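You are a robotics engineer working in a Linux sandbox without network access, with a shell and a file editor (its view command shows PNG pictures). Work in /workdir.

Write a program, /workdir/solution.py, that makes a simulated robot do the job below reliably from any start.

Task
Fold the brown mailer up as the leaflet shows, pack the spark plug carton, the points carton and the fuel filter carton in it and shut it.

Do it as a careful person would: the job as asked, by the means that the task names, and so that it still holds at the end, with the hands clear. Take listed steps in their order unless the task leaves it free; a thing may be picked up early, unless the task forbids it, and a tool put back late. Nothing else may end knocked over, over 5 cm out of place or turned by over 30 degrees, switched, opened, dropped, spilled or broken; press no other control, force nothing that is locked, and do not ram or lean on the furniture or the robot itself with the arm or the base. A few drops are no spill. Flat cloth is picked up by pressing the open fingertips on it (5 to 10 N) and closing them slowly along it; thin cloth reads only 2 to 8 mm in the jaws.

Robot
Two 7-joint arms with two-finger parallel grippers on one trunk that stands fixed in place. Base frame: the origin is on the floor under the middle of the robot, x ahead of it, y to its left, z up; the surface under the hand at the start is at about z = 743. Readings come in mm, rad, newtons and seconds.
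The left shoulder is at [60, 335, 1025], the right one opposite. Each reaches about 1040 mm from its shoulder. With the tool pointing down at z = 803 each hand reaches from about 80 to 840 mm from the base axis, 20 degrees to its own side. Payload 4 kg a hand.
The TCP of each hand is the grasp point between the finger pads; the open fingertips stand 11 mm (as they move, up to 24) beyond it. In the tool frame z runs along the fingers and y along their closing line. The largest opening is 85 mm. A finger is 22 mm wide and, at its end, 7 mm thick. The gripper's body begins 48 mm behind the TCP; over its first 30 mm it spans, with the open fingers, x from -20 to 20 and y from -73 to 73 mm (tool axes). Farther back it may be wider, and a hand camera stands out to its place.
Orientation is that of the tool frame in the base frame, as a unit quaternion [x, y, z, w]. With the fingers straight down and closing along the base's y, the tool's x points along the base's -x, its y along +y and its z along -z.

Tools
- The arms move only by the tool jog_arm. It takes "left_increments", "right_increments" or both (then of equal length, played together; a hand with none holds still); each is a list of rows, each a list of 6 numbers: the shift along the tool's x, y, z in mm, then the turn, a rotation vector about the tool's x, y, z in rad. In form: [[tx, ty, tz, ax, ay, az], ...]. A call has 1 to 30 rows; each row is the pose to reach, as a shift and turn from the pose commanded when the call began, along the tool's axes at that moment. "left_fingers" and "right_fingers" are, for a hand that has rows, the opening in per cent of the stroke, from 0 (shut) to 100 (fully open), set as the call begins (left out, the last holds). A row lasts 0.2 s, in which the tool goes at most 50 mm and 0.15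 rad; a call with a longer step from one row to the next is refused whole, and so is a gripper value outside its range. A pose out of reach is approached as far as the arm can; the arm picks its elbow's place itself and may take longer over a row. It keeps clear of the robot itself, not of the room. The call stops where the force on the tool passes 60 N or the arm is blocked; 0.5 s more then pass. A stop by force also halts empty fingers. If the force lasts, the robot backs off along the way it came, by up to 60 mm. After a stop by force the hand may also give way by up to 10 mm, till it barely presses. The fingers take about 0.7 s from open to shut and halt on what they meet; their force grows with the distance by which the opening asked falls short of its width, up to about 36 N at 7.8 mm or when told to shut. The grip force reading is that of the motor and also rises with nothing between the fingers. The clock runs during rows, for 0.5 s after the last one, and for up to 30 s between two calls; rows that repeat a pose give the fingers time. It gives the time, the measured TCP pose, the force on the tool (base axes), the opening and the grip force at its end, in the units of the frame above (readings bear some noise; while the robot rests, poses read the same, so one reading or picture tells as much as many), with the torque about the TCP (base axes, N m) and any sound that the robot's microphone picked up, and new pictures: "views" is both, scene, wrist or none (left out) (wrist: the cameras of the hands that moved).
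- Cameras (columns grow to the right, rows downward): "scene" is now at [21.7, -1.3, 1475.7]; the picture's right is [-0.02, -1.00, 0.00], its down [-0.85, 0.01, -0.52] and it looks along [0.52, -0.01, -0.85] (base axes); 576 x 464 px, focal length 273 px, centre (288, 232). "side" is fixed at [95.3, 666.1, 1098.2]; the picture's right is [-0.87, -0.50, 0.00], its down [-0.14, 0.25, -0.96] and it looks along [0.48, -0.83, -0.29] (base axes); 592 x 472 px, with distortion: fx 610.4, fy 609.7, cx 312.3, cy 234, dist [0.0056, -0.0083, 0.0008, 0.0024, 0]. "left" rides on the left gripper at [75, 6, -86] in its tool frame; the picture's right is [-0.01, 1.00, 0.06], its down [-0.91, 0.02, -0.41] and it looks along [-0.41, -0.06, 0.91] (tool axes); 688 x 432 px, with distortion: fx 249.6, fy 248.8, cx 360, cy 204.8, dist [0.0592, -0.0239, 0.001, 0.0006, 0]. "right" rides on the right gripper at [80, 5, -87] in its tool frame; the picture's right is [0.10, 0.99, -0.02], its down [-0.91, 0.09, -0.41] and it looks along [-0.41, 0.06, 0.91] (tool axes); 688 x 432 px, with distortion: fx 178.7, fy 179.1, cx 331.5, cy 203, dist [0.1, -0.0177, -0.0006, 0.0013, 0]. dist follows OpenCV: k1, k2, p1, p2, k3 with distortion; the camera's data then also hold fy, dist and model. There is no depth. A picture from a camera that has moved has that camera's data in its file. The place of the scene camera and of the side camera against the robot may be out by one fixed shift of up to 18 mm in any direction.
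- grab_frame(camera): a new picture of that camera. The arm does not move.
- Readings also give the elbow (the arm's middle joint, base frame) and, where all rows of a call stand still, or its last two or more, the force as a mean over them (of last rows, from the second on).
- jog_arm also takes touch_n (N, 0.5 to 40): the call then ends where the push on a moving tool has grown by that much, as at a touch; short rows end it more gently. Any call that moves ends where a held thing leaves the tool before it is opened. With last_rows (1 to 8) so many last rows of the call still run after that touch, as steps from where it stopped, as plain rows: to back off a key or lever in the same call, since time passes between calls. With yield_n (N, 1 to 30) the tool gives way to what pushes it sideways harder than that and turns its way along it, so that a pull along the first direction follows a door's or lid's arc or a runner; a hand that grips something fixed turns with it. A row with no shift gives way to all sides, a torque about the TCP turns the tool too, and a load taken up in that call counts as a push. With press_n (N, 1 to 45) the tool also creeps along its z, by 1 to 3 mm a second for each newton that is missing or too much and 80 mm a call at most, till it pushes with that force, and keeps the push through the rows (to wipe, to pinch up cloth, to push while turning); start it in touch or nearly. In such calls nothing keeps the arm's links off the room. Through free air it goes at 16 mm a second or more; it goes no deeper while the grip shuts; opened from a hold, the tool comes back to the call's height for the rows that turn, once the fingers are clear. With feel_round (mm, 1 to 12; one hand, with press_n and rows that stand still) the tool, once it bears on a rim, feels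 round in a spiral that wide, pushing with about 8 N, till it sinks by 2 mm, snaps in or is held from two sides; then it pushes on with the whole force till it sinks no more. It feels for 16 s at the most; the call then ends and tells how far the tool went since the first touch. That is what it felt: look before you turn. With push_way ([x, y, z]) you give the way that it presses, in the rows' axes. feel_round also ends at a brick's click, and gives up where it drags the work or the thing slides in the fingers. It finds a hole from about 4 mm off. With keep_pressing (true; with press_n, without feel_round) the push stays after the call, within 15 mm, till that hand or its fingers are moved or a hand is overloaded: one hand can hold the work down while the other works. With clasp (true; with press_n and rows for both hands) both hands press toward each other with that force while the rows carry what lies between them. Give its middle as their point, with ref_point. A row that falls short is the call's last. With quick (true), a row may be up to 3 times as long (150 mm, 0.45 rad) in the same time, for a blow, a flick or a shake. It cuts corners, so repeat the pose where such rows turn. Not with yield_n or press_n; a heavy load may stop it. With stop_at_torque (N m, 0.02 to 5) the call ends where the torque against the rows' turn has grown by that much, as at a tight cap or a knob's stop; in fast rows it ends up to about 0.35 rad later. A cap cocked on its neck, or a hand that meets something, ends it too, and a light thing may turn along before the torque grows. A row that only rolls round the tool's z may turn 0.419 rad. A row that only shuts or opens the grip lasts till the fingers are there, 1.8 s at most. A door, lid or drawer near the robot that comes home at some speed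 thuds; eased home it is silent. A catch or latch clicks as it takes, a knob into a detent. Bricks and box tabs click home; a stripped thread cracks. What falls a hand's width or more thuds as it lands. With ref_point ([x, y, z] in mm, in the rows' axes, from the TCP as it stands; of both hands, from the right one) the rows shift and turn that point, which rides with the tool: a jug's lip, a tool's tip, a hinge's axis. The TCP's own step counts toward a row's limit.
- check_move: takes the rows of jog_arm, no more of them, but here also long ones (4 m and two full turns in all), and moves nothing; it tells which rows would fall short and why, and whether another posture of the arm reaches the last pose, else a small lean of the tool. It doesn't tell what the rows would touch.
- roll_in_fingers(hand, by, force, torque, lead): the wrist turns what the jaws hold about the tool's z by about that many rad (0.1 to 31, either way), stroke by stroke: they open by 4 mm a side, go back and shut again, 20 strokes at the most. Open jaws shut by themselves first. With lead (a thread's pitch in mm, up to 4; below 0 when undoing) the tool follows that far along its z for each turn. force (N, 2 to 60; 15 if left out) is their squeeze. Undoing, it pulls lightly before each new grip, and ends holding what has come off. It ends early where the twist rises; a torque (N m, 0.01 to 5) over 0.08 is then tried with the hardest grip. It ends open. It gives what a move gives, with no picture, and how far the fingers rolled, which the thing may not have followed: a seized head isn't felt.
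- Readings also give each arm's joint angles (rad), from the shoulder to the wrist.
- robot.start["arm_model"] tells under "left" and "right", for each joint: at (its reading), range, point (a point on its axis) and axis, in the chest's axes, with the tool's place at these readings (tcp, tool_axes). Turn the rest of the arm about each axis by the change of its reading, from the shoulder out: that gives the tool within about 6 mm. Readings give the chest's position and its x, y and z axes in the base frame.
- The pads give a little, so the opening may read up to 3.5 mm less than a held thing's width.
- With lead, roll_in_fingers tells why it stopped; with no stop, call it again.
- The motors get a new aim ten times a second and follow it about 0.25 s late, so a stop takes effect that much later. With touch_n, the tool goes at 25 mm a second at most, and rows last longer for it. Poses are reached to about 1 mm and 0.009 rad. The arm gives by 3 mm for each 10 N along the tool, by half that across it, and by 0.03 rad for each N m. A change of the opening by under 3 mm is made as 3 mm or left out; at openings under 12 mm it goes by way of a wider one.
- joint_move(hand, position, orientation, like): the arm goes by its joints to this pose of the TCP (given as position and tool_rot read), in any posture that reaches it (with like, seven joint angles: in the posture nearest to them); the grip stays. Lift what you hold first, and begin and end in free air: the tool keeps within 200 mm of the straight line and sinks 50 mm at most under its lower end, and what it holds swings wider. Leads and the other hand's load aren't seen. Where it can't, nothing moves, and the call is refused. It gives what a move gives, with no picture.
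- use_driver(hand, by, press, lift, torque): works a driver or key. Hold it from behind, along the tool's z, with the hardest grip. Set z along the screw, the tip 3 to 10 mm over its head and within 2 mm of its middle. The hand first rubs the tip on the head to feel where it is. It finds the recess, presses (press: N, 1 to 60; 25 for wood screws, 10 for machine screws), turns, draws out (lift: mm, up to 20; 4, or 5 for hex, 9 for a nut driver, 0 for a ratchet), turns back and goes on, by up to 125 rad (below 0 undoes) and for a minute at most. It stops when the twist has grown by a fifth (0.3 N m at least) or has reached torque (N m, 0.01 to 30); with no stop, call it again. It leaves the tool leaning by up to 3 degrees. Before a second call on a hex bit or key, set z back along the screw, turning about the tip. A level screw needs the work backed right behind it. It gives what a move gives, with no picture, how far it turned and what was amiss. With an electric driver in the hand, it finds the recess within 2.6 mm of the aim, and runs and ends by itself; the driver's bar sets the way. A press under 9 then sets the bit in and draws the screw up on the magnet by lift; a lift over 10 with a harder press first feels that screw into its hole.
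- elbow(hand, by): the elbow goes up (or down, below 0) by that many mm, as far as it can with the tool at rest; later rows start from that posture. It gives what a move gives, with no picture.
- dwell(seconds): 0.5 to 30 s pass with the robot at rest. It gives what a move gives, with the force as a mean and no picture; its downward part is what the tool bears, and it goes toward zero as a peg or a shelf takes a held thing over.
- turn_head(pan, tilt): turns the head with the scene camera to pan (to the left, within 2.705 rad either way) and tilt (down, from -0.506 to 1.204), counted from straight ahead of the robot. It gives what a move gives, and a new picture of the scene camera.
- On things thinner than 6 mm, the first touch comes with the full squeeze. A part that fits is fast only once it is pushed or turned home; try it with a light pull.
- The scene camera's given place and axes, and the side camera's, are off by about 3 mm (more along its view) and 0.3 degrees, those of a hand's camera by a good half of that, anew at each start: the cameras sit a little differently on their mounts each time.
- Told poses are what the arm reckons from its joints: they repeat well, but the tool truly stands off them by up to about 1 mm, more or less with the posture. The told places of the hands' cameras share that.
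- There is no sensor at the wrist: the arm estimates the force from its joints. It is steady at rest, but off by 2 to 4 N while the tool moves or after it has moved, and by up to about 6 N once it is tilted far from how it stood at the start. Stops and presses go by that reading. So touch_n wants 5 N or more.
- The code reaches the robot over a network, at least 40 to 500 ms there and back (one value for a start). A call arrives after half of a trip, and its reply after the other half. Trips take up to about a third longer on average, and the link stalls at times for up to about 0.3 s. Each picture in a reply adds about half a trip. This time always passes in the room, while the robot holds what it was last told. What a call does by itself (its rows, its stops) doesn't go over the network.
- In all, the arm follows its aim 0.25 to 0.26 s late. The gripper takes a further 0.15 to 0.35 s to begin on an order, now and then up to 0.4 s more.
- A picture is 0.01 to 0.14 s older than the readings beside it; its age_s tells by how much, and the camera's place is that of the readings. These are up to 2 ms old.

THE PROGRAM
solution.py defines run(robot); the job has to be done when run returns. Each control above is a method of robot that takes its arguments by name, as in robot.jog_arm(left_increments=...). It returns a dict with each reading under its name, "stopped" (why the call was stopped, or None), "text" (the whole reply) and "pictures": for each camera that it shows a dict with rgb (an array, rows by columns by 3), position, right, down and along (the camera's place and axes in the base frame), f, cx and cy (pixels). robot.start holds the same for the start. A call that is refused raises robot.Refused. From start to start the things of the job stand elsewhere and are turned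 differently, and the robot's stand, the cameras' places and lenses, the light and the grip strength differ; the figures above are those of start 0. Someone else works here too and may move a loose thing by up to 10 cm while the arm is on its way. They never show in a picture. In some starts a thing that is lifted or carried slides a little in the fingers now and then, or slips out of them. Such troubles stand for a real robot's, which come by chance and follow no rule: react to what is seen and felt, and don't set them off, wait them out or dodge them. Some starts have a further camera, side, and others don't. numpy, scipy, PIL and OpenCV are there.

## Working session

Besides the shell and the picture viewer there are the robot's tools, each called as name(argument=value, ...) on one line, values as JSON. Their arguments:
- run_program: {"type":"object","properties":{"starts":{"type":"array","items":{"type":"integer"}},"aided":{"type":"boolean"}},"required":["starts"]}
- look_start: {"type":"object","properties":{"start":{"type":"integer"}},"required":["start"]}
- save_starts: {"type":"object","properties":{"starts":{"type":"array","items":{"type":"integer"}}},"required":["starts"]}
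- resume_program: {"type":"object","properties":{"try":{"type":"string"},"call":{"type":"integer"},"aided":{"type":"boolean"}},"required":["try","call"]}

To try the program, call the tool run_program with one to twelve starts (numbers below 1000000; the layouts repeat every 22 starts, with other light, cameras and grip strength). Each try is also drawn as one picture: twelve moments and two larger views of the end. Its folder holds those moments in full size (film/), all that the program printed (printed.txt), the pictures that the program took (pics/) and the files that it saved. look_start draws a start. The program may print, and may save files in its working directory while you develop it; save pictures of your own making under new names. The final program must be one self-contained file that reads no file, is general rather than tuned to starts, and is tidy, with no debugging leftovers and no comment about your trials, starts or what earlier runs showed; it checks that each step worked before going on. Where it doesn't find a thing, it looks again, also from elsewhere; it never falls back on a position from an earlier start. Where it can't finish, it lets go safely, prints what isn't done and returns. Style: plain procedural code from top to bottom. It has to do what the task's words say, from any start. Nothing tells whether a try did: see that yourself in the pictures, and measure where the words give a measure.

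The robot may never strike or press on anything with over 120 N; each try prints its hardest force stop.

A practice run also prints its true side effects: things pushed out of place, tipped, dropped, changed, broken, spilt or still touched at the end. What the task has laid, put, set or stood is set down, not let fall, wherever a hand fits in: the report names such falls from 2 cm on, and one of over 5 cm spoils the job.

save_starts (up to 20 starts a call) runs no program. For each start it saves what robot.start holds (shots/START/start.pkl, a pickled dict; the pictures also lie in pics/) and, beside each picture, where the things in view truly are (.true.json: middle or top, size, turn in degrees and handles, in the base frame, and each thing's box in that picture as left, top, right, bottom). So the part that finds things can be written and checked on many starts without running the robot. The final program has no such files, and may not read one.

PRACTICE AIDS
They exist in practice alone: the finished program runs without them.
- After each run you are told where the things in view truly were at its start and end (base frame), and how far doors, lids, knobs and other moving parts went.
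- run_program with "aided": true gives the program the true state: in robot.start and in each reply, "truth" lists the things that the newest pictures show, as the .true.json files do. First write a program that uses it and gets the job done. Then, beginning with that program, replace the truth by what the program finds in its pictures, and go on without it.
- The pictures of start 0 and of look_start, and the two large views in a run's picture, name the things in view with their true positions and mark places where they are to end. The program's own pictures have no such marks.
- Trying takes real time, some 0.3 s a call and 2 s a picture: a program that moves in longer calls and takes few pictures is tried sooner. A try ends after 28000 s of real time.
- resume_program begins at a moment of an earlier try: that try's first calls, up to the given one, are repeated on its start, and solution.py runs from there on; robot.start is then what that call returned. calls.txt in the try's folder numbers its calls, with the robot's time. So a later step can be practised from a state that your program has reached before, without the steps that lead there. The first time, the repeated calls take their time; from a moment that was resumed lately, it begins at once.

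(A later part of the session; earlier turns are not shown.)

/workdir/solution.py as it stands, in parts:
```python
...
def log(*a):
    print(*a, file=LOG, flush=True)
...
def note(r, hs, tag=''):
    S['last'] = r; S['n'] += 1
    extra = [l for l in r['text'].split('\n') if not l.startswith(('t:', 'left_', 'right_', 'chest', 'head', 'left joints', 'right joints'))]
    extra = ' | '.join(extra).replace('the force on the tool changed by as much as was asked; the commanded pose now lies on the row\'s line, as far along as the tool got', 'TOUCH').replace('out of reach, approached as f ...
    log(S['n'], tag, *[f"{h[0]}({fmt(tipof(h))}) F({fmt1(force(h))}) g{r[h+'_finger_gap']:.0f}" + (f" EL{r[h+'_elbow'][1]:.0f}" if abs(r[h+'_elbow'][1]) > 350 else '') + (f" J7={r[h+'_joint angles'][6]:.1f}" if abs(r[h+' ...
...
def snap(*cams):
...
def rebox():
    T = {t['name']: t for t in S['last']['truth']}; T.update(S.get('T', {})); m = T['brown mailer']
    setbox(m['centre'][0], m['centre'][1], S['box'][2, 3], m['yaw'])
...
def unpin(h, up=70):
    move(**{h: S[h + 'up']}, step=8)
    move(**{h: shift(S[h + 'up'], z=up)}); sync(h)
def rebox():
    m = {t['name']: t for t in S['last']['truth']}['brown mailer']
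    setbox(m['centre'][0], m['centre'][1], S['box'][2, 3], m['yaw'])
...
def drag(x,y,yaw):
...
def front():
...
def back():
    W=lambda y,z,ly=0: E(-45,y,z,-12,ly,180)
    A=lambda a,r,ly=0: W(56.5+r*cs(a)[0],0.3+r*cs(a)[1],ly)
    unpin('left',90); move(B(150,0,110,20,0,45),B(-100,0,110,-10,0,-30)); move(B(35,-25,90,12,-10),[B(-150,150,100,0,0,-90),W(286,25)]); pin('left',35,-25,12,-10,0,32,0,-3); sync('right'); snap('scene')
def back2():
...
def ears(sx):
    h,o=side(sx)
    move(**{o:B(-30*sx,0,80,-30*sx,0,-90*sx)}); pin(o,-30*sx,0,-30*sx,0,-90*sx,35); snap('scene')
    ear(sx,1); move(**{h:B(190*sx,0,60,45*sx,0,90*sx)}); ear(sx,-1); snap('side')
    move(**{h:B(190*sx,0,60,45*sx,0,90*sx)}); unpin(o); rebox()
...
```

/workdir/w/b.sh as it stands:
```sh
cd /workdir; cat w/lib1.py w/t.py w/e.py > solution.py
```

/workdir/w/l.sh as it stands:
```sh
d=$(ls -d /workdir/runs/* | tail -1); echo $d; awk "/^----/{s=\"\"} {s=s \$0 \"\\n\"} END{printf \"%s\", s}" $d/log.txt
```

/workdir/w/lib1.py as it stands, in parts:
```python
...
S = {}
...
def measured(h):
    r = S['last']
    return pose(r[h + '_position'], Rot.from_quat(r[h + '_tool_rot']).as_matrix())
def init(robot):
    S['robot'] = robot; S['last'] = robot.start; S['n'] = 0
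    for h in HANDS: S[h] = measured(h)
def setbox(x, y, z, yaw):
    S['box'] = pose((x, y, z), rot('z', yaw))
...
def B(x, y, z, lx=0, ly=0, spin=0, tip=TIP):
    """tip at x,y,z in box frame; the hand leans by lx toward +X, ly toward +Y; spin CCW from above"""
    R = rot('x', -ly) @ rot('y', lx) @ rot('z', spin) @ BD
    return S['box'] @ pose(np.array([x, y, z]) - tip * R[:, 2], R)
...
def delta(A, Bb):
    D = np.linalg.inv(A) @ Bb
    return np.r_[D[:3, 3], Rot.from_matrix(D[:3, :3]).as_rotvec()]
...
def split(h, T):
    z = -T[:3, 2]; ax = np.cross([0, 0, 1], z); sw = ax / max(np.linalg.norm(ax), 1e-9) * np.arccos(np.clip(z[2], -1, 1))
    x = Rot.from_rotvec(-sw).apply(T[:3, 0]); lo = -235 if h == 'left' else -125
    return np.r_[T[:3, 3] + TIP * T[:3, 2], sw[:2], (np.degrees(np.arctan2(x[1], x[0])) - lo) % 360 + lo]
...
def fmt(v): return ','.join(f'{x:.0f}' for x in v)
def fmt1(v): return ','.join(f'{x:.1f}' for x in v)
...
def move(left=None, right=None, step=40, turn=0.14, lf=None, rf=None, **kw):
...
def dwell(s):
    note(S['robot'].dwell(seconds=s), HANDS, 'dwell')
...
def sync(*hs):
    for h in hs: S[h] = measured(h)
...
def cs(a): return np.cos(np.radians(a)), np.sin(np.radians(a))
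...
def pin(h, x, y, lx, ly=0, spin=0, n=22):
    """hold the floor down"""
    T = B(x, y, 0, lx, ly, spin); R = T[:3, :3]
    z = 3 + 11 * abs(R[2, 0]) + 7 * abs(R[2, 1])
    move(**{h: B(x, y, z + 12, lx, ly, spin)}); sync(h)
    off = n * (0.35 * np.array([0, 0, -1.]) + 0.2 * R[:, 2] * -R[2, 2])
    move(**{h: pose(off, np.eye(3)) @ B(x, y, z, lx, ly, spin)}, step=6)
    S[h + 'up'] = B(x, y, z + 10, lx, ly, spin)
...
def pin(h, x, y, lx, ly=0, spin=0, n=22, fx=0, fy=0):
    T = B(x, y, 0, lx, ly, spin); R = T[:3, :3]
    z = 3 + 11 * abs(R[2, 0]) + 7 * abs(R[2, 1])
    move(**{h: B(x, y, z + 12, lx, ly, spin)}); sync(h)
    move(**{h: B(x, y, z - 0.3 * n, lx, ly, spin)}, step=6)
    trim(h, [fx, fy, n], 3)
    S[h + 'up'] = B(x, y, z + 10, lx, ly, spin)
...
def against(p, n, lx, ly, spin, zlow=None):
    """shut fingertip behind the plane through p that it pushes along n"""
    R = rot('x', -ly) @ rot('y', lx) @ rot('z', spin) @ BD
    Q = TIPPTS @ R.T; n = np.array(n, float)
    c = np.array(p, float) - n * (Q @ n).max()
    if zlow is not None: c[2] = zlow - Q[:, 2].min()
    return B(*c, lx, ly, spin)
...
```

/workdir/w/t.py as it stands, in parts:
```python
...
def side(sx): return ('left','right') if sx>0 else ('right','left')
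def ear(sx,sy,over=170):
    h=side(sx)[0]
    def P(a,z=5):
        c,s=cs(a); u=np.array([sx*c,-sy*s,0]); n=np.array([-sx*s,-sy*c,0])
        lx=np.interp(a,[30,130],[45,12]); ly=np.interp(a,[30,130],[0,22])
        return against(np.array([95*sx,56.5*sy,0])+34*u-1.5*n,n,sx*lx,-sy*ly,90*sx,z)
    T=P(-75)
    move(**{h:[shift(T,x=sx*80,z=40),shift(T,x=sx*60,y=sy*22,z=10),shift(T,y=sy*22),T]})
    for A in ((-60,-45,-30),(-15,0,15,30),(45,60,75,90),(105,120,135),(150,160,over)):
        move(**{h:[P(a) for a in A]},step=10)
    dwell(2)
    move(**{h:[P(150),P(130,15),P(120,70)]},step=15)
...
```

```bash
cd /workdir && cat > w/e.py <<'E'
def run(robot):
    init(robot); setbox(537,0,760,90)
    def sw(h):
        r=S['last']; T=measured(h); sg=1 if h=='left' else -1
        w=T[:3,3]-309.5*T[:3,2]; s=np.array([60,335*sg,1025.]); u=(w-s)/np.linalg.norm(w-s)
        up=np.array([0,0,1.])-u*u[2]; up/=np.linalg.norm(up); v=np.cross(up,u)*sg; e=np.array(r[h+'_elbow'])-s
        return np.degrees(np.arctan2(e@v,e@up))
    def rep(h,a): r=S['last']; print(a,f'sw {sw(h):.0f}',fmt(r[h+'_elbow']),fmt1(r[h+'_joint angles']),file=O,flush=True)
    O=open('el.txt','w')
    h='right'; rep(h,'start')
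    for a in [(-250,60,50,0,0,170),(-250,60,50,0,0,90),(-250,60,50,0,0,0),(-250,60,50,0,0,-80),(-150,100,50,0,0,-80),(-150,100,50,-15,0,-80),(-150,100,50,-30,0,-80),(-150,100,50,-30,0,0),(-150,100,50,-45,0,0),(-150,100,50,-45,0,90),(-150,100,50,-45,0,0),(-150,100,50,-45,0,-45),(-150,100,50,-45,0,-70),(-150,100,50,-45,0,0),(-250,60,50,0,0,0),(-50,0,50,0,0,0),(-250,60,50,0,0,0)]:
        move(right=B(*a),rf=0); rep(h,a)
    move(right=[S[h]]*15); rep(h,'still')
    S['last']=robot.elbow(hand=h,by=100); rep(h,'up'); print(S['last']['text'][-300:],file=O)
    move(right=[S[h]]*15); rep(h,'still')
    for a in [(-150,100,50,-45,0,0),(-250,60,50,0,0,0)]:
        move(right=B(*a),rf=0); rep(h,a)
    r=S['last']
    S['last']=robot.joint_move(hand=h,position=r['right_position'],orientation=r['right_tool_rot'],like=[0.9,0.7,1.0,1.7,-0.5,0.9,-0.3]); rep(h,'jm'); sync(h)
    move(right=[S[h]]*15); rep(h,'still')
    for a in [(-150,100,50,-45,0,0),(-250,60,50,0,0,0),(-250,60,50,0,0,170),(-250,60,50,0,0,0)]:
        move(right=B(*a),rf=0); rep(h,a)
E
sh w/b.sh
```

```text
(no output)
```

run_program(starts=[2], aided=true)

```text
start 2: the program ran to its end; ended at 19 s after 11 calls; force stops 0; side effects: none; picture: runs/024_start2/film.png
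truly, at the start (base frame, mm): brown mailer middle [489.0, -146.0, 737.0], turned -98.0 degrees; spark plug carton middle [721.0, 194.0, 748.0], turned 50.0 degrees; brown mailer inside top [493.0, -146.0, 739.0], turned -98.0 degrees; points carton middle [717.0, -330.0, 749.0], turned -16.0 degrees; fuel filter carton middle [616.0, -355.0, 748.0], turned 39.0 degrees; brown mailer left inner wall middle [514.0, 44.0, 737.0], turned to 0.0 degrees (shut 90.0, open 0.0); brown mailer left wall top middle [510.0, 13.0, 737.0], turned to 0.0 degrees (shut 90.0, open 0.0); brown mailer left front ear middle [421.0, -16.0, 737.0], turned to -0.0 degrees (shut 90.0, open 0.0); brown mailer left outer wall middle [506.0, -19.0, 737.0], turned to -0.0 degrees (shut 90.0, open 0.0); brown mailer left back ear middle [588.0, -38.0, 737.0], turned to 0.0 degrees (shut 90.0, open 0.0); brown mailer right inner wall middle [463.0, -336.0, 737.0], turned to 0.0 degrees (shut 90.0, open 0.0); brown mailer right wall top middle [467.0, -304.0, 737.0], turned to 0.0 degrees (shut 90.0, open 0.0); brown mailer front wall middle [404.0, -134.0, 737.0], turned to 0.0 degrees (shut 90.0, open 0.0); brown mailer right outer wall middle [472.0, -272.0, 737.0], turned to -0.0 degrees (shut 90.0, open 0.0); brown mailer right back ear middle [556.0, -276.0, 737.0], turned to 0.0 degrees (shut 90.0, open 0.0); brown mailer right front ear middle [389.0, -253.0, 737.0], turned to -0.0 degrees (shut 90.0, open 0.0)
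truly, at the end (base frame, mm): brown mailer middle [489.0, -146.0, 737.0], turned -98.0 degrees; spark plug carton middle [721.0, 194.0, 748.0], turned 50.0 degrees; brown mailer inside top [493.0, -146.0, 739.0], turned -98.0 degrees; points carton middle [717.0, -330.0, 749.0], turned -16.0 degrees; fuel filter carton middle [616.0, -355.0, 748.0], turned 39.0 degrees; brown mailer front wall middle [404.0, -134.0, 737.0], turned to 0.0 degrees (shut 90.0, open 0.0); brown mailer right front ear middle [389.0, -253.0, 737.0], turned to -0.0 degrees (shut 90.0, open 0.0); brown mailer right outer wall middle [472.0, -272.0, 737.0], turned to -0.0 degrees (shut 90.0, open 0.0); brown mailer back wall middle [574.0, -157.0, 737.0], turned to -0.0 degrees (shut 90.0, open 0.0); brown mailer right wall top middle [467.0, -304.0, 737.0], turned to 0.0 degrees (shut 90.0, open 0.0); brown mailer left front ear middle [421.0, -16.0, 737.0], turned to -0.0 degrees (shut 90.0, open 0.0); brown mailer right back ear middle [556.0, -276.0, 737.0], turned to 0.0 degrees (shut 90.0, open 0.0); brown mailer left outer wall middle [506.0, -19.0, 737.0], turned to -0.0 degrees (shut 90.0, open 0.0); brown mailer right inner wall middle [463.0, -336.0, 737.0], turned to 0.0 degrees (shut 90.0, open 0.0); brown mailer left wall top middle [510.0, 13.0, 737.0], turned to 0.0 degrees (shut 90.0, open 0.0); brown mailer left back ear middle [588.0, -38.0, 737.0], turned to 0.0 degrees (shut 90.0, open 0.0)
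truly, parts that move: brown mailer left inner wall turns from 90 (shut) to 0 (open) degrees: 0 at the start, 0 to 0 on the way, 0 at the end; brown mailer left wall top turns from 90 (shut) to 0 (open) degrees: 0 at the start, 0 to 0 on the way, 0 at the end; brown mailer left front ear turns from 90 (shut) to 0 (open) degrees: -0 at the start, -0 to -0 on the way, -0 at the end; brown mailer left outer wall turns from 90 (shut) to 0 (open) degrees: -0 at the start, -0 to -0 on the way, -0 at the end; brown mailer left back ear turns from 90 (shut) to 0 (open) degrees: 0 at the start, 0 to 0 on the way, 0 at the end; brown mailer right inner wall turns from 90 (shut) to 0 (open) degrees: 0 at the start, 0 to 0 on the way, 0 at the end; brown mailer right wall top turns from 90 (shut) to 0 (open) degrees: 0 at the start, 0 to 0 on the way, 0 at the end; brown mailer front wall turns from 90 (shut) to 0 (open) degrees: 0 at the start, 0 to 0 on the way, 0 at the end
```

```bash
cd /workdir && cat runs/024*/el.txt; tail -2 runs/024*/log.txt
```

```text
start sw 45 212,-513,1372 -0.8,0.6,-1.4,1.5,0.6,1.5,2.6
(-250, 60, 50, 0, 0, 170) sw 41 332,-470,1314 -0.4,0.8,-1.0,1.9,0.9,1.0,2.0
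(-250, 60, 50, 0, 0, 90) sw 25 307,-407,1357 -0.3,0.7,-0.7,1.9,0.6,0.8,0.9
(-250, 60, 50, 0, 0, 0) sw 9 288,-337,1379 -0.0,0.6,-0.3,1.9,0.2,0.7,-0.4
(-250, 60, 50, 0, 0, -80) sw -3 274,-273,1383 0.3,0.6,0.1,1.9,-0.1,0.7,-1.5
(-150, 100, 50, 0, 0, -80) sw -4 248,-220,1385 0.6,0.5,0.2,1.9,-0.1,0.7,-1.7
(-150, 100, 50, -15, 0, -80) sw 4 268,-300,1389 0.2,0.5,-0.1,2.0,-0.4,0.6,-1.3
(-150, 100, 50, -30, 0, -80) sw 14 295,-396,1368 -0.3,0.6,-0.4,2.1,-0.6,0.5,-0.9
(-150, 100, 50, -30, 0, 0) sw 27 302,-462,1343 -0.5,0.7,-0.7,2.1,-0.1,0.4,0.0
9  r(-150,100,50) F(-0.3,0.2,-1.7) g0 EL-537 the right upper arm leant on something, up to 42 N | hardest press of base, trunk or arm so far: 41 N | stops so far: 1 | stopped in row 2 (right hand): the arm was blocked (upper arm on something outside); the commanded [489,-146,737 y-98 t0] 
    11 side scene [489,-146,737 y-98 t0] 
```

```bash
cd /workdir && python - <<'E'
s=open('/workdir/w/e.py').read()
a=s.index("    for a in [(-250,60,50,0,0,170)")
s=s[:a]+"""    def up(by=100):
        S['last']=robot.elbow(hand=h,by=by); rep(h,'up'); print(S['last']['text'].split('\\n')[-1],fmt1(delta(S[h],measured(h))),file=O)
    def go(*A):
        for a in A: move(right=B(*a),rf=0); rep(h,a)
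    up(); go((-250,60,50,0,0,170)); up(); go((-250,60,50,0,0,-80),(-150,100,50,-20,0,-80),(-150,100,50,-45,0,-80))
    move(right=[S[h]]*15); rep(h,'still')
    go((-250,60,50,0,0,0),(-50,0,50,0,0,0),(-250,60,50,0,0,0))
    up(-20)
    go((-150,100,50,-45,0,-80),(-250,60,50,0,0,0))
    r=S['last']
    S['last']=robot.joint_move(hand=h,position=r['right_position'],orientation=r['right_tool_rot'],like=[0.9,0.7,1.0,1.7,-0.5,0.9,-0.3]); rep(h,'jm'); sync(h)
    go((-150,100,50,-45,0,-80),(-250,60,50,0,0,0),(-250,60,50,0,0,170),(-250,60,50,0,0,0))
"""
open('/workdir/w/e.py','w').write(s)
E
sh w/b.sh
```

```text
(no output)
```

run_program(starts=[2], aided=true)

```text
start 2: the program ran to its end; ended at 52 s after 19 calls; force stops 0; side effects: none; picture: runs/025_start2/film.png
truly, at the start (base frame, mm): brown mailer middle [489.0, -146.0, 737.0], turned -98.0 degrees; spark plug carton middle [721.0, 194.0, 748.0], turned 50.0 degrees; brown mailer inside top [493.0, -146.0, 739.0], turned -98.0 degrees; points carton middle [717.0, -330.0, 749.0], turned -16.0 degrees; fuel filter carton middle [616.0, -355.0, 748.0], turned 39.0 degrees; brown mailer left inner wall middle [514.0, 44.0, 737.0], turned to 0.0 degrees (shut 90.0, open 0.0); brown mailer left wall top middle [510.0, 13.0, 737.0], turned to 0.0 degrees (shut 90.0, open 0.0); brown mailer left front ear middle [421.0, -16.0, 737.0], turned to -0.0 degrees (shut 90.0, open 0.0); brown mailer left outer wall middle [506.0, -19.0, 737.0], turned to -0.0 degrees (shut 90.0, open 0.0); brown mailer left back ear middle [588.0, -38.0, 737.0], turned to 0.0 degrees (shut 90.0, open 0.0); brown mailer right inner wall middle [463.0, -336.0, 737.0], turned to 0.0 degrees (shut 90.0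, open 0.0); brown mailer right wall top middle [467.0, -304.0, 737.0], turned to 0.0 degrees (shut 90.0, open 0.0); brown mailer front wall middle [404.0, -134.0, 737.0], turned to 0.0 degrees (shut 90.0, open 0.0); brown mailer right outer wall middle [472.0, -272.0, 737.0], turned to -0.0 degrees (shut 90.0, open 0.0); brown mailer right back ear middle [556.0, -276.0, 737.0], turned to 0.0 degrees (shut 90.0, open 0.0); brown mailer right front ear middle [389.0, -253.0, 737.0], turned to -0.0 degrees (shut 90.0, open 0.0)
truly, at the end (base frame, mm): brown mailer middle [489.0, -146.0, 737.0], turned -98.0 degrees; spark plug carton middle [721.0, 194.0, 748.0], turned 50.0 degrees; brown mailer inside top [493.0, -146.0, 739.0], turned -98.0 degrees; points carton middle [717.0, -330.0, 749.0], turned -16.0 degrees; fuel filter carton middle [616.0, -355.0, 748.0], turned 39.0 degrees; brown mailer right outer wall middle [472.0, -272.0, 737.0], turned to -0.0 degrees (shut 90.0, open 0.0); brown mailer right wall top middle [467.0, -304.0, 737.0], turned to 0.0 degrees (shut 90.0, open 0.0); brown mailer right back ear middle [556.0, -276.0, 737.0], turned to 0.0 degrees (shut 90.0, open 0.0); brown mailer right inner wall middle [463.0, -336.0, 737.0], turned to 0.0 degrees (shut 90.0, open 0.0); brown mailer right front ear middle [389.0, -253.0, 737.0], turned to -0.0 degrees (shut 90.0, open 0.0); brown mailer back wall middle [574.0, -157.0, 737.0], turned to -0.0 degrees (shut 90.0, open 0.0); brown mailer front wall middle [404.0, -134.0, 737.0], turned to 0.0 degrees (shut 90.0, open 0.0); brown mailer right lid wing middle [643.0, -276.0, 737.0], turned to 0.0 degrees (shut 90.0, open 0.0); brown mailer lid middle [657.0, -168.0, 737.0], turned to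 -0.0 degrees (shut 90.0, open 0.0); brown mailer left outer wall middle [506.0, -19.0, 737.0], turned to -0.0 degrees (shut 90.0, open 0.0); brown mailer left inner wall middle [514.0, 44.0, 737.0], turned to 0.0 degrees (shut 90.0, open 0.0)
truly, parts that move: brown mailer left inner wall turns from 90 (shut) to 0 (open) degrees: 0 at the start, 0 to 0 on the way, 0 at the end; brown mailer left wall top turns from 90 (shut) to 0 (open) degrees: 0 at the start, 0 to 0 on the way, 0 at the end; brown mailer left front ear turns from 90 (shut) to 0 (open) degrees: -0 at the start, -0 to -0 on the way, -0 at the end; brown mailer left outer wall turns from 90 (shut) to 0 (open) degrees: -0 at the start, -0 to -0 on the way, -0 at the end; brown mailer left back ear turns from 90 (shut) to 0 (open) degrees: 0 at the start, 0 to 0 on the way, 0 at the end; brown mailer right inner wall turns from 90 (shut) to 0 (open) degrees: 0 at the start, 0 to 0 on the way, 0 at the end; brown mailer right wall top turns from 90 (shut) to 0 (open) degrees: 0 at the start, 0 to 0 on the way, 0 at the end; brown mailer front wall turns from 90 (shut) to 0 (open) degrees: 0 at the start, 0 to 0 on the way, 0 at the end
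```

```bash
cd /workdir && cat runs/025*/el.txt; tail -1 runs/025*/log.txt
```

```text
start sw 45 212,-513,1372 -0.8,0.6,-1.4,1.5,0.6,1.5,2.6
up sw 11 171,-386,1427 -0.4,0.3,-0.5,1.5,0.2,1.3,3.0
head pan, tilt: [-0.009, 0.939] 0.1,0.2,0.1,-0.0,-0.0,-0.0
(-250, 60, 50, 0, 0, 170) sw 13 292,-354,1375 -0.1,0.6,-0.4,1.9,0.3,0.7,2.5
up sw 6 283,-320,1382 0.1,0.6,-0.2,1.9,0.1,0.7,2.6
head pan, tilt: [-0.009, 0.939] 0.5,-0.5,0.2,0.0,-0.0,0.0
(-250, 60, 50, 0, 0, -80) sw -37 259,-119,1330 0.8,0.7,1.0,1.9,-0.8,0.9,-0.8
(-150, 100, 50, -20, 0, -80) sw -27 254,-160,1358 0.7,0.6,0.8,2.1,-1.1,1.0,-0.6
(-150, 100, 50, -45, 0, -80) sw -23 351,-252,1318 0.3,0.8,0.6,2.1,-1.3,1.3,-0.1
still sw -24 351,-252,1318 0.3,0.8,0.6,2.1,-1.3,1.3,-0.1
(-250, 60, 50, 0, 0, 0) sw -26 261,-164,1355 0.7,0.7,0.8,1.9,-0.6,0.8,0.4
(-50, 0, 50, 0, 0, 0) sw -33 259,-69,1288 0.9,0.9,0.8,1.4,-0.6,1.1,-0.1
(-250, 60, 50, 0, 0, 0) sw -27 261,-163,1355 0.7,0.7,0.8,1.9,-0.6,0.8,0.4
up sw -34 260,-132,1338 0.8,0.7,1.0,1.9,-0.7,0.9,0.5
head pan, tilt: [-0.009, 0.939] -0.2,0.1,-0.3,-0.0,-0.0,-0.0
(-150, 100, 50, -45, 0, -80) sw -31 358,-219,1300 0.4,0.8,0.8,2.1,-1.4,1.4,-0.1
(-250, 60, 50, 0, 0, 0) sw -34 259,-131,1338 0.8,0.7,1.0,1.9,-0.7,0.9,0.5
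jm sw -18 263,-203,1371 0.6,0.6,0.6,1.9,-0.5,0.8,0.2
(-150, 100, 50, -45, 0, -80) sw -15 344,-296,1334 0.1,0.7,0.4,2.1,-1.3,1.1,-0.2
(-250, 60, 50, 0, 0, 0) sw -18 265,-206,1370 0.6,0.6,0.6,1.9,-0.5,0.8,0.2
(-250, 60, 50, 0, 0, 170) sw 9 288,-336,1379 -0.0,0.6,-0.3,1.9,0.2,0.7,2.6
(-250, 60, 50, 0, 0, 0) sw -18 265,-206,1371 0.6,0.6,0.6,1.9,-0.4,0.8,0.2
15  r(-250,60,50) F(-1.3,-0.0,-0.5) g0  [489,-146,737 y-98 t0] 
```

```bash
cd /workdir
sed -n '/^def run/,$p' runs/012_start4/solution.py; cat > w/e.py <<'E'
def up(h):
    r=S['robot'].elbow(hand=h,by=100); note(r,[h],'elbow')
def run(robot):
    init(robot); setbox(537,0,736,90)
    up('left'); up('right')
    move(B(200,30,150,0,0,-150),B(-200,30,150,0,0,150),lf=0,rf=0); up('left'); up('right')
    move(B(200,30,150,0,0,0),B(-200,30,150,0,0,0)); snap('scene'); rebox()
    drag(530,20,90)
    front(); back(); back2(); log('----')
    unpin('left'); rebox()
    ears(-1); move(left=B(190,0,60,45,0,90));ears(1)
E
sh w/b.sh
```

```text
def run(robot):
    init(robot); m=robot.start['truth'][0]; setbox(*m['centre'][:2],m['foot_top_z'][0],m['yaw'])
    move(B(150,0,150),B(-300,0,200),lf=0,rf=0)
    move(B(60,0,20)); sync(*HANDS)
    move(left=B(60,0,-10),touch_n=6,step=3); S['box'][2,3]+=tipof('left')[2]-3; log(S['box'][2,3])
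    move(left=B(60,0,40))
    drag(530,0,90)
    front(); back()
```

run_program(starts=[4], aided=true)

```text
start 4: the program ran to its end; ended at 202 s after 108 calls; force stops 0; side effects: none; picture: runs/026_start4/film.png
truly, at the start (base frame, mm): brown mailer middle [565.0, 68.0, 737.0], turned 99.0 degrees; spark plug carton middle [593.0, -357.0, 748.0], turned 99.0 degrees; brown mailer inside top [561.0, 67.0, 739.0], turned 99.0 degrees; points carton middle [671.0, 442.0, 748.0], turned 66.0 degrees; fuel filter carton middle [680.0, -217.0, 748.0], turned -134.0 degrees; brown mailer right wall top middle [540.0, 225.0, 737.0], turned to 0.0 degrees (shut 90.0, open 0.0); brown mailer right inner wall middle [535.0, 257.0, 737.0], turned to 0.0 degrees (shut 90.0, open 0.0); brown mailer right back ear middle [463.0, 173.0, 737.0], turned to 0.0 degrees (shut 90.0, open 0.0); brown mailer right outer wall middle [545.0, 193.0, 737.0], turned to -0.0 degrees (shut 90.0, open 0.0); brown mailer left inner wall middle [595.0, -122.0, 737.0], turned to 0.0 degrees (shut 90.0, open 0.0); brown mailer right lid wing middle [380.0, 148.0, 737.0], turned to 0.0 degrees (shut 90.0, open 0.0); brown mailer right front ear middle [629.0, 199.0, 737.0], turned to -0.0 degrees (shut 90.0, open 0.0); brown mailer left wall top middle [590.0, -90.0, 737.0], turned to 0.0 degrees (shut 90.0, open 0.0); brown mailer back wall middle [480.0, 54.0, 737.0], turned to -0.0 degrees (shut 90.0, open 0.0); brown mailer left outer wall middle [585.0, -58.0, 737.0], turned to -0.0 degrees (shut 90.0, open 0.0); brown mailer lid middle [397.0, 41.0, 737.0], turned to -0.0 degrees (shut 90.0, open 0.0)
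truly, at the end (base frame, mm): brown mailer middle [531.0, 27.0, 737.0], turned 97.0 degrees; spark plug carton middle [593.0, -357.0, 748.0], turned 99.0 degrees; brown mailer inside top [527.0, 26.0, 739.0], turned 97.0 degrees; points carton middle [671.0, 442.0, 748.0], turned 66.0 degrees; fuel filter carton middle [680.0, -217.0, 748.0], turned -134.0 degrees; brown mailer right inner wall middle [507.0, 217.0, 738.0], turned to 0.0 degrees (shut 90.0, open 0.0); brown mailer right wall top middle [511.0, 185.0, 737.0], turned to 0.1 degrees (shut 90.0, open 0.0); brown mailer left back ear middle [498.0, -70.0, 772.0], turned to 97.0 degrees (shut 90.0, open 0.0); brown mailer left front ear middle [583.0, -65.0, 771.0], turned to 83.1 degrees (shut 90.0, open 0.0); brown mailer front wall middle [595.0, 35.0, 765.0], turned to 73.9 degrees (shut 90.0, open 0.0); brown mailer right outer wall middle [515.0, 153.0, 737.0], turned to 0.1 degrees (shut 90.0, open 0.0); brown mailer back wall middle [464.0, 18.0, 764.0], turned to 67.9 degrees (shut 90.0, open 0.0); brown mailer right front ear middle [559.0, 123.0, 771.0], turned to 97.5 degrees (shut 90.0, open 0.0); brown mailer right back ear middle [475.0, 119.0, 772.0], turned to 82.0 degrees (shut 90.0, open 0.0); brown mailer left outer wall middle [546.0, -100.0, 737.0], turned to 0.0 degrees (shut 90.0, open 0.0); brown mailer lid middle [403.0, 11.0, 814.0], turned to -43.7 degrees (shut 90.0, open 0.0)
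truly, parts that move: brown mailer right wall top turns from 90 (shut) to 0 (open) degrees: 0 at the start, 0 to 0.1 on the way, 0.1 at the end; brown mailer right inner wall turns from 90 (shut) to 0 (open) degrees: 0 at the start, 0 to 0 on the way, 0 at the end; brown mailer right back ear turns from 90 (shut) to 0 (open) degrees: 0 at the start, -77.4 to 172 on the way, 82 at the end; brown mailer right outer wall turns from 90 (shut) to 0 (open) degrees: -0 at the start, -0 to 0.1 on the way, 0.1 at the end; brown mailer left inner wall turns from 90 (shut) to 0 (open) degrees: 0 at the start, 0 to 0 on the way, -0 at the end; brown mailer right lid wing turns from 90 (shut) to 0 (open) degrees: 0 at the start, 0 to 0 on the way, 0 at the end; brown mailer right front ear turns from 90 (shut) to 0 (open) degrees: -0 at the start, -78.3 to 172 on the way, 97.5 at the end; brown mailer left wall top turns from 90 (shut) to 0 (open) degrees: 0 at the start, 0 to 0.1 on the way, 0.1 at the end
```

```bash
cd /workdir && sh w/l.sh
```

```text
/workdir/runs/026_start4
----
52  l(35,-24,16) F(0.3,-0.7,0.0) g0  [535,28,737 y91 t0] 
53  l(35,-24,85) F(0.4,-0.9,-0.7) g0  [535,28,737 y91 t0] 
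54  l(30,-0,81) F(2.0,-0.7,0.6) g0  [535,28,737 y91 t0] 
55  l(30,-0,21) F(1.6,-1.0,1.1) g0  [535,28,737 y91 t0] 
56  l(30,-0,8) F(5.7,3.6,18.6) g0  [535,28,737 y91 t0] 
57  l(30,-0,8) F(2.5,3.7,31.7) g0  [535,28,737 y91 t0] 
58  l(30,-0,8) F(0.5,-0.3,32.9) g0  [535,28,737 y91 t0] 
    59 scene [535,28,737 y91 t0] 
60  r(-93,99,19) F(-15.3,17.7,20.8) g0  [541,35,737 y93 t0] back=94 lid=-40
61  r(-115,90,12) F(0.0,1.5,1.0) g0  [541,35,737 y93 t0] back=82 Lbe=-30
62  r(-132,52,11) F(-2.0,1.7,2.3) g0  [541,35,737 y93 t0] Lbe=12
63  r(-106,22,10) F(-2.9,0.7,2.7) g0  [541,35,737 y93 t0] back=88 Lbe=79
64  r(-81,22,8) F(-3.0,0.1,1.5) g0  [541,35,737 y93 t0] back=86 Lbe=133
65  r(-64,37,9) F(-2.5,-3.4,0.3) g0  [541,35,737 y93 t0] back=82 Lbe=172
66 dwell l(36,-4,8) F(6.5,-2.3,32.1) g0 r(-64,37,9) F(-2.4,-3.2,0.5) g0  [541,35,737 y93 t0] 
67  r(-90,20,74) F(0.1,0.6,-0.7) g0  [541,35,737 y93 t0] Lbe=97
68  r(-189,-0,58) F(-0.2,0.3,1.2) g0 EL-386  [541,35,737 y93 t0] 
69  r(-100,-106,18) F(-14.1,-10.0,10.4) g0  [540,35,737 y93 t0] front=103 Lfe=-37
70  r(-115,-90,10) F(-0.4,0.1,2.7) g0  [540,35,737 y93 t0] front=95 Lfe=-12
71  r(-132,-53,11) F(-1.1,-0.3,0.7) g0 EL-356  [540,35,737 y93 t0] Lfe=30
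72  r(-106,-23,9) F(-0.2,0.6,2.0) g0  [540,35,737 y93 t0] front=92 Lfe=81
73  r(-83,-24,9) F(-3.2,-0.4,3.8) g0  [540,35,737 y93 t0] front=90 Lbe=122 Lfe=114
74  r(-63,-38,8) F(0.0,2.0,3.3) g0  [540,35,737 y93 t0] Lbe=137 Lfe=149
75 dwell l(36,-3,8) F(7.6,-0.4,32.9) g0 r(-63,-39,8) F(0.3,1.7,3.5) g0  [540,35,737 y93 t0] 
76  r(-90,-21,74) F(0.4,0.3,-0.3) g0  [540,35,737 y93 t0] front=87 Lbe=97 Lfe=83 Lwing=-2
    77 side [540,35,737 y93 t0] 
78  r(-190,-1,58) F(-1.5,0.7,1.1) g0  [540,35,737 y93 t0] lid=-44
79  l(30,1,19) F(1.7,-0.4,-0.2) g0  [536,32,737 y93 t0] 
80  l(30,1,89) F(1.4,-0.9,0.4) g0  [536,32,737 y93 t0] 
81  l(189,-1,60) F(1.7,-0.6,0.4) g0 EL358  [536,32,737 y93 t0] 
82  r(-31,-1,79) F(-0.6,0.2,1.5) g0  [536,32,737 y93 t0] 
83  r(-30,-0,19) F(-1.1,0.6,1.4) g0  [536,32,737 y93 t0] 
84  r(-30,-1,7) F(-3.6,4.8,19.8) g0  [537,32,737 y93 t0] 
85  r(-30,-1,7) F(-3.1,4.0,30.9) g0  [537,32,737 y93 t0] 
86  r(-30,-1,8) F(-0.9,2.0,33.1) g0  [537,32,737 y93 t0] 
    87 scene [537,32,737 y93 t0] 
88  l(91,100,19) F(13.9,14.5,19.0) g0  [542,28,737 y90 t0] back=87 Rbe=-46
89  l(115,90,13) F(2.1,1.1,0.9) g0  [542,28,737 y90 t0] back=79 Rbe=-27
90  l(131,52,12) F(2.0,0.2,0.7) g0  [542,28,737 y90 t0] Rbe=16
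91  l(107,22,11) F(1.5,-1.5,0.7) g0  [542,28,737 y90 t0] back=87 Rbe=82
92  l(81,22,10) F(-0.4,-3.1,-0.6) g0  [542,28,737 y90 t0] Rbe=137
93  l(63,39,10) F(0.4,-2.5,0.5) g0  [542,28,737 y90 t0] back=75 Rbe=172
94 dwell l(63,39,10) F(-0.2,-2.4,0.6) g0 r(-34,-4,8) F(-3.7,-1.6,31.6) g0  [542,28,737 y90 t0] 
95  l(90,20,75) F(-1.2,-1.1,0.1) g0  [542,28,737 y90 t0] Rbe=97
96  l(190,-0,60) F(3.2,-0.2,1.1) g0 EL356  [542,28,737 y90 t0] 
97  l(92,-103,17) F(7.9,-12.7,6.3) g0  [530,26,737 y97 t0] front=92 Rfe=-68
98  l(114,-90,13) F(1.8,-0.6,0.3) g0  [530,26,737 y97 t0] front=88 Rfe=-41
99  l(131,-52,13) F(1.7,-1.5,-0.3) g0  [530,26,737 y97 t0] Rfe=4
100  l(107,-23,11) F(5.6,-1.1,0.2) g0  [530,26,737 y97 t0] front=91 Rfe=79
101  l(81,-23,9) F(1.2,-0.5,1.8) g0  [530,26,737 y97 t0] front=88 Rbe=100 Rfe=141
102  l(65,-39,9) F(5.6,1.4,1.5) g0  [531,26,737 y97 t0] front=68 Rbe=104 Rfe=172
103 dwell l(64,-39,9) F(5.5,1.2,1.6) g0 r(-35,1,8) F(-6.9,5.0,34.2) g0  [531,26,737 y97 t0] 
104  l(89,-21,74) F(2.5,-0.9,1.3) g0  [531,26,737 y97 t0] back=68 front=74 Rbe=82 Rfe=98
    105 side [531,26,737 y97 t0] 
106  l(188,-1,59) F(2.0,-0.0,0.5) g0 EL363  [531,26,737 y97 t0] 
107  r(-30,0,18) F(-0.9,0.6,0.4) g0  [531,27,737 y97 t0] 
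108  r(-30,-0,89) F(0.1,1.0,0.8) g0  [531,27,737 y97 t0] 
```

```bash
cd /workdir && python - <<'E'
s=open('/workdir/w/t.py').read()
a=s.index("def ear(sx"); 
s=s[:a]+"""def ear(sx,sy,over=165):
    h=side(sx)[0]
    def P(a,z=5):
        c,s=cs(a); u=np.array([sx*c,-sy*s,0]); n=np.array([-sx*s,-sy*c,0])
        lx=np.interp(a,[30,120],[45,12]); ly=np.interp(a,[115,160],[0,18]); r=np.interp(a,[110,150],[28,34])
        return against(np.array([95*sx,56.5*sy,0])+r*u-1.5*n,n,sx*lx,-sy*ly,90*sx,z)
    Q=lambda x,y,z: B(sx*x,sy*y,z,45*sx,0,90*sx)
    move(**{h:[Q(175,118,40),Q(150,118,14),Q(116,118,14)]})
    move(**{h:[Q(118,100,14),P(0)]},step=10)
    for A in ((15,30,45,60,75,90),(105,120,135,150,over)):
        move(**{h:[P(a) for a in A]},step=10)
    dwell(2)
    move(**{h:[P(150),P(130),P(110),P(90),P(65),Q(150,25,20)]},step=12)
def ears(sx):
    h,o=side(sx)
    move(**{o:B(-30*sx,0,80,-30*sx,0,-90*sx)}); pin(o,-30*sx,0,-30*sx,0,-90*sx,35); snap('scene')
    ear(sx,1); move(**{h:B(175*sx,0,40,45*sx,0,90*sx)}); ear(sx,-1); snap('side')
    unpin(o); rebox()
"""
open('/workdir/w/t.py','w').write(s)
E
cat > w/e.py <<'E'
def run(robot):
    init(robot); setbox(0,0,736,0); rebox()
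    ears(-1); move(left=B(190,0,60,45,0,90));ears(1)
E
sh w/b.sh
```

```text
(no output)
```

resume_program(try="026_start4", call=53, aided=true)

```text
start 4: the program ran to its end; ended at 189 s after 47 calls; force stops 0; side effects: none; picture: runs/027_start4/film.png
truly, at the start (base frame, mm): brown mailer middle [565.0, 68.0, 737.0], turned 99.0 degrees; spark plug carton middle [593.0, -357.0, 748.0], turned 99.0 degrees; brown mailer inside top [561.0, 67.0, 739.0], turned 99.0 degrees; points carton middle [671.0, 442.0, 748.0], turned 66.0 degrees; fuel filter carton middle [680.0, -217.0, 748.0], turned -134.0 degrees; brown mailer right wall top middle [540.0, 225.0, 737.0], turned to 0.0 degrees (shut 90.0, open 0.0); brown mailer right inner wall middle [535.0, 257.0, 737.0], turned to 0.0 degrees (shut 90.0, open 0.0); brown mailer right back ear middle [463.0, 173.0, 737.0], turned to 0.0 degrees (shut 90.0, open 0.0); brown mailer right outer wall middle [545.0, 193.0, 737.0], turned to -0.0 degrees (shut 90.0, open 0.0); brown mailer left inner wall middle [595.0, -122.0, 737.0], turned to 0.0 degrees (shut 90.0, open 0.0); brown mailer right lid wing middle [380.0, 148.0, 737.0], turned to 0.0 degrees (shut 90.0, open 0.0); brown mailer right front ear middle [629.0, 199.0, 737.0], turned to -0.0 degrees (shut 90.0, open 0.0); brown mailer left wall top middle [590.0, -90.0, 737.0], turned to 0.0 degrees (shut 90.0, open 0.0); brown mailer back wall middle [480.0, 54.0, 737.0], turned to -0.0 degrees (shut 90.0, open 0.0); brown mailer left outer wall middle [585.0, -58.0, 737.0], turned to -0.0 degrees (shut 90.0, open 0.0); brown mailer lid middle [397.0, 41.0, 737.0], turned to -0.0 degrees (shut 90.0, open 0.0)
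truly, at the end (base frame, mm): brown mailer middle [534.0, 32.0, 737.0], turned 91.0 degrees; spark plug carton middle [593.0, -357.0, 748.0], turned 99.0 degrees; brown mailer inside top [530.0, 32.0, 739.0], turned 91.0 degrees; points carton middle [671.0, 442.0, 748.0], turned 66.0 degrees; fuel filter carton middle [680.0, -217.0, 748.0], turned -134.0 degrees; brown mailer right wall top middle [531.0, 192.0, 737.0], turned to 0.1 degrees (shut 90.0, open 0.0); brown mailer right inner wall middle [531.0, 223.0, 737.0], turned to -0.0 degrees (shut 90.0, open 0.0); brown mailer right outer wall middle [532.0, 159.0, 737.0], turned to 0.1 degrees (shut 90.0, open 0.0); brown mailer right front ear middle [567.0, 128.0, 767.0], turned to 89.3 degrees (shut 90.0, open 0.0); brown mailer right back ear middle [499.0, 127.0, 767.0], turned to 89.0 degrees (shut 90.0, open 0.0); brown mailer left front ear middle [570.0, -64.0, 767.0], turned to 87.1 degrees (shut 90.0, open 0.0); brown mailer left back ear middle [501.0, -65.0, 767.0], turned to 85.5 degrees (shut 90.0, open 0.0); brown mailer front wall middle [593.0, 33.0, 766.0], turned to 84.3 degrees (shut 90.0, open 0.0); brown mailer back wall middle [475.0, 31.0, 766.0], turned to 86.0 degrees (shut 90.0, open 0.0); brown mailer left lid wing middle [441.0, -73.0, 841.0], turned to 37.9 degrees (shut 90.0, open 0.0); brown mailer lid middle [431.0, 30.0, 831.0], turned to -45.5 degrees (shut 90.0, open 0.0)
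truly, parts that move: brown mailer right wall top turns from 90 (shut) to 0 (open) degrees: 0 at the start, 0 to 0.1 on the way, 0.1 at the end; brown mailer right inner wall turns from 90 (shut) to 0 (open) degrees: 0 at the start, 0 to 0 on the way, -0 at the end; brown mailer right back ear turns from 90 (shut) to 0 (open) degrees: 0 at the start, -77.4 to 156.9 on the way, 89 at the end; brown mailer right outer wall turns from 90 (shut) to 0 (open) degrees: -0 at the start, -0 to 0.1 on the way, 0.1 at the end; brown mailer left inner wall turns from 90 (shut) to 0 (open) degrees: 0 at the start, 0 to 0 on the way, -0 at the end; brown mailer right lid wing turns from 90 (shut) to 0 (open) degrees: 0 at the start, 0 to 0 on the way, 0 at the end; brown mailer right front ear turns from 90 (shut) to 0 (open) degrees: -0 at the start, -78.3 to 159.3 on the way, 89.3 at the end; brown mailer left wall top turns from 90 (shut) to 0 (open) degrees: 0 at the start, 0 to 0.1 on the way, 0.1 at the end
```

```bash
cd /workdir && sh w/l.sh
```

```text
/workdir/runs/027_start4
1  l(30,0,81) F(2.1,-0.7,0.6) g0  [535,28,737 y91 t0] back=90 front=92 Lbe=-44 Lwing=1 lid=-38 Rbe=-44 Rfe=-42
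2  l(30,-0,21) F(1.4,-1.2,0.9) g0  [535,28,737 y91 t0] 
3  l(29,0,8) F(4.4,3.5,19.4) g0  [535,28,737 y91 t0] 
4  l(29,0,8) F(3.9,4.3,32.3) g0  [535,28,737 y91 t0] 
5  l(29,0,8) F(-0.7,-1.3,30.8) g0  [535,28,737 y91 t0] 
6  l(29,0,8) F(1.8,2.0,37.3) g0  [535,28,737 y91 t0] 
    7 scene [535,28,737 y91 t0] 
8  r(-116,119,14) F(-1.6,1.6,0.8) g0 EL-352  [535,28,737 y91 t0] 
9  r(-123,72,13) F(-0.3,1.8,0.8) g0  [535,28,737 y91 t0] Lbe=-2
10  r(-109,28,9) F(-6.6,2.2,1.0) g0  [535,28,737 y91 t0] back=92 Lbe=85 Lfe=-42 Lwing=5
11  r(-66,35,10) F(-0.9,0.4,1.4) g0  [534,29,737 y90 t0] back=82 Lbe=153 Lwing=50
12 dwell l(31,1,8) F(3.7,4.0,38.1) g0 r(-66,35,10) F(-0.8,-0.1,1.7) g0  [534,29,737 y90 t0] Lbe=154
13  r(-150,25,21) F(0.2,-0.3,1.2) g0 EL-374  [534,29,737 y90 t0] Lbe=86
14  r(-174,-0,40) F(-0.5,1.3,0.7) g0 EL-378  [534,29,737 y90 t0] 
15  r(-116,-118,14) F(0.8,0.5,1.3) g0  [534,29,737 y90 t0] lid=-47
16  r(-122,-71,13) F(-1.3,-0.7,1.3) g0  [534,29,737 y90 t0] Lfe=-4
17  r(-106,-28,9) F(-2.8,1.0,1.7) g0  [534,29,737 y90 t0] Lfe=89
18  r(-65,-34,10) F(-0.6,0.9,2.0) g0  [536,30,737 y91 t0] back=88 front=86 Lbe=105 Lfe=156
19 dwell l(32,-0,8) F(4.1,2.9,37.6) g0 r(-65,-34,10) F(-0.2,1.0,2.2) g0  [536,30,737 y91 t0] 
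20  r(-149,-25,20) F(-2.1,0.5,2.1) g0 EL-365  [536,30,737 y91 t0] back=82 front=84 Lbe=86 Lfe=87
    21 side [536,30,737 y91 t0] 
22  l(29,0,18) F(1.5,-2.4,-0.4) g0  [535,30,737 y91 t0] 
23  l(29,1,89) F(2.6,-0.1,1.0) g0  [535,30,737 y91 t0] 
24  l(190,0,60) F(1.3,0.1,0.7) g0 EL357  [535,30,737 y91 t0] 
25  r(-30,-0,80) F(-0.6,-0.1,1.2) g0  [534,35,737 y92 t0] Lwing=38 lid=-46
26  r(-30,-1,21) F(-0.8,0.7,1.2) g0  [534,35,737 y92 t0] 
27  r(-29,-0,8) F(-4.3,4.4,18.1) g0  [534,35,737 y92 t0] 
28  r(-29,-0,8) F(-3.4,5.4,31.3) g0  [534,35,737 y92 t0] 
29  r(-29,-0,8) F(1.5,-0.0,31.9) g0  [534,35,737 y92 t0] 
30  r(-29,-0,8) F(-0.5,1.1,35.6) g0  [534,35,737 y92 t0] 
    31 scene [534,35,737 y92 t0] 
32  l(117,117,14) F(1.8,-0.9,0.3) g0  [534,35,737 y92 t0] 
33  l(123,70,13) F(1.9,0.6,0.2) g0  [534,35,737 y92 t0] back=86 Rbe=10
34  l(108,28,10) F(3.3,-1.0,-1.0) g0  [534,35,737 y92 t0] back=90 Rbe=95
35  l(66,34,9) F(0.5,-0.9,0.0) g0  [534,35,737 y92 t0] back=83 Rbe=156
36 dwell l(65,35,9) F(0.8,-0.8,-0.5) g0 r(-29,-0,8) F(-0.5,1.2,35.8) g0  [534,35,737 y92 t0] 
37  l(149,25,20) F(2.4,0.3,1.5) g0 EL361  [534,35,737 y92 t0] Rbe=89
38  l(175,0,40) F(1.7,-1.9,0.3) g0 EL370  [534,35,737 y92 t0] 
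39  l(117,-118,14) F(1.9,-0.1,0.4) g0  [534,35,737 y92 t0] 
40  l(124,-72,15) F(5.7,-1.0,3.1) g0  [534,35,737 y92 t0] front=88 Rfe=-2
41  l(108,-28,9) F(2.6,-1.6,0.1) g0  [534,35,737 y92 t0] front=92 Rfe=99
42  l(65,-35,9) F(2.9,-1.1,0.6) g0  [535,32,737 y91 t0] back=91 front=86 Rbe=109 Rfe=159
43 dwell l(65,-35,9) F(2.8,-1.1,0.3) g0 r(-32,-0,7) F(-3.7,1.2,36.1) g0  [535,32,737 y91 t0] front=85 Rbe=107
44  l(149,-25,20) F(1.8,-0.9,-0.1) g0 EL354  [535,32,737 y91 t0] back=86 Rbe=89 Rfe=89
    45 side [535,32,737 y91 t0] 
46  r(-30,0,18) F(-1.1,1.2,0.4) g0  [534,32,737 y91 t0] 
47  r(-30,-0,88) F(0.0,1.1,1.1) g0  [534,32,737 y91 t0] 
```

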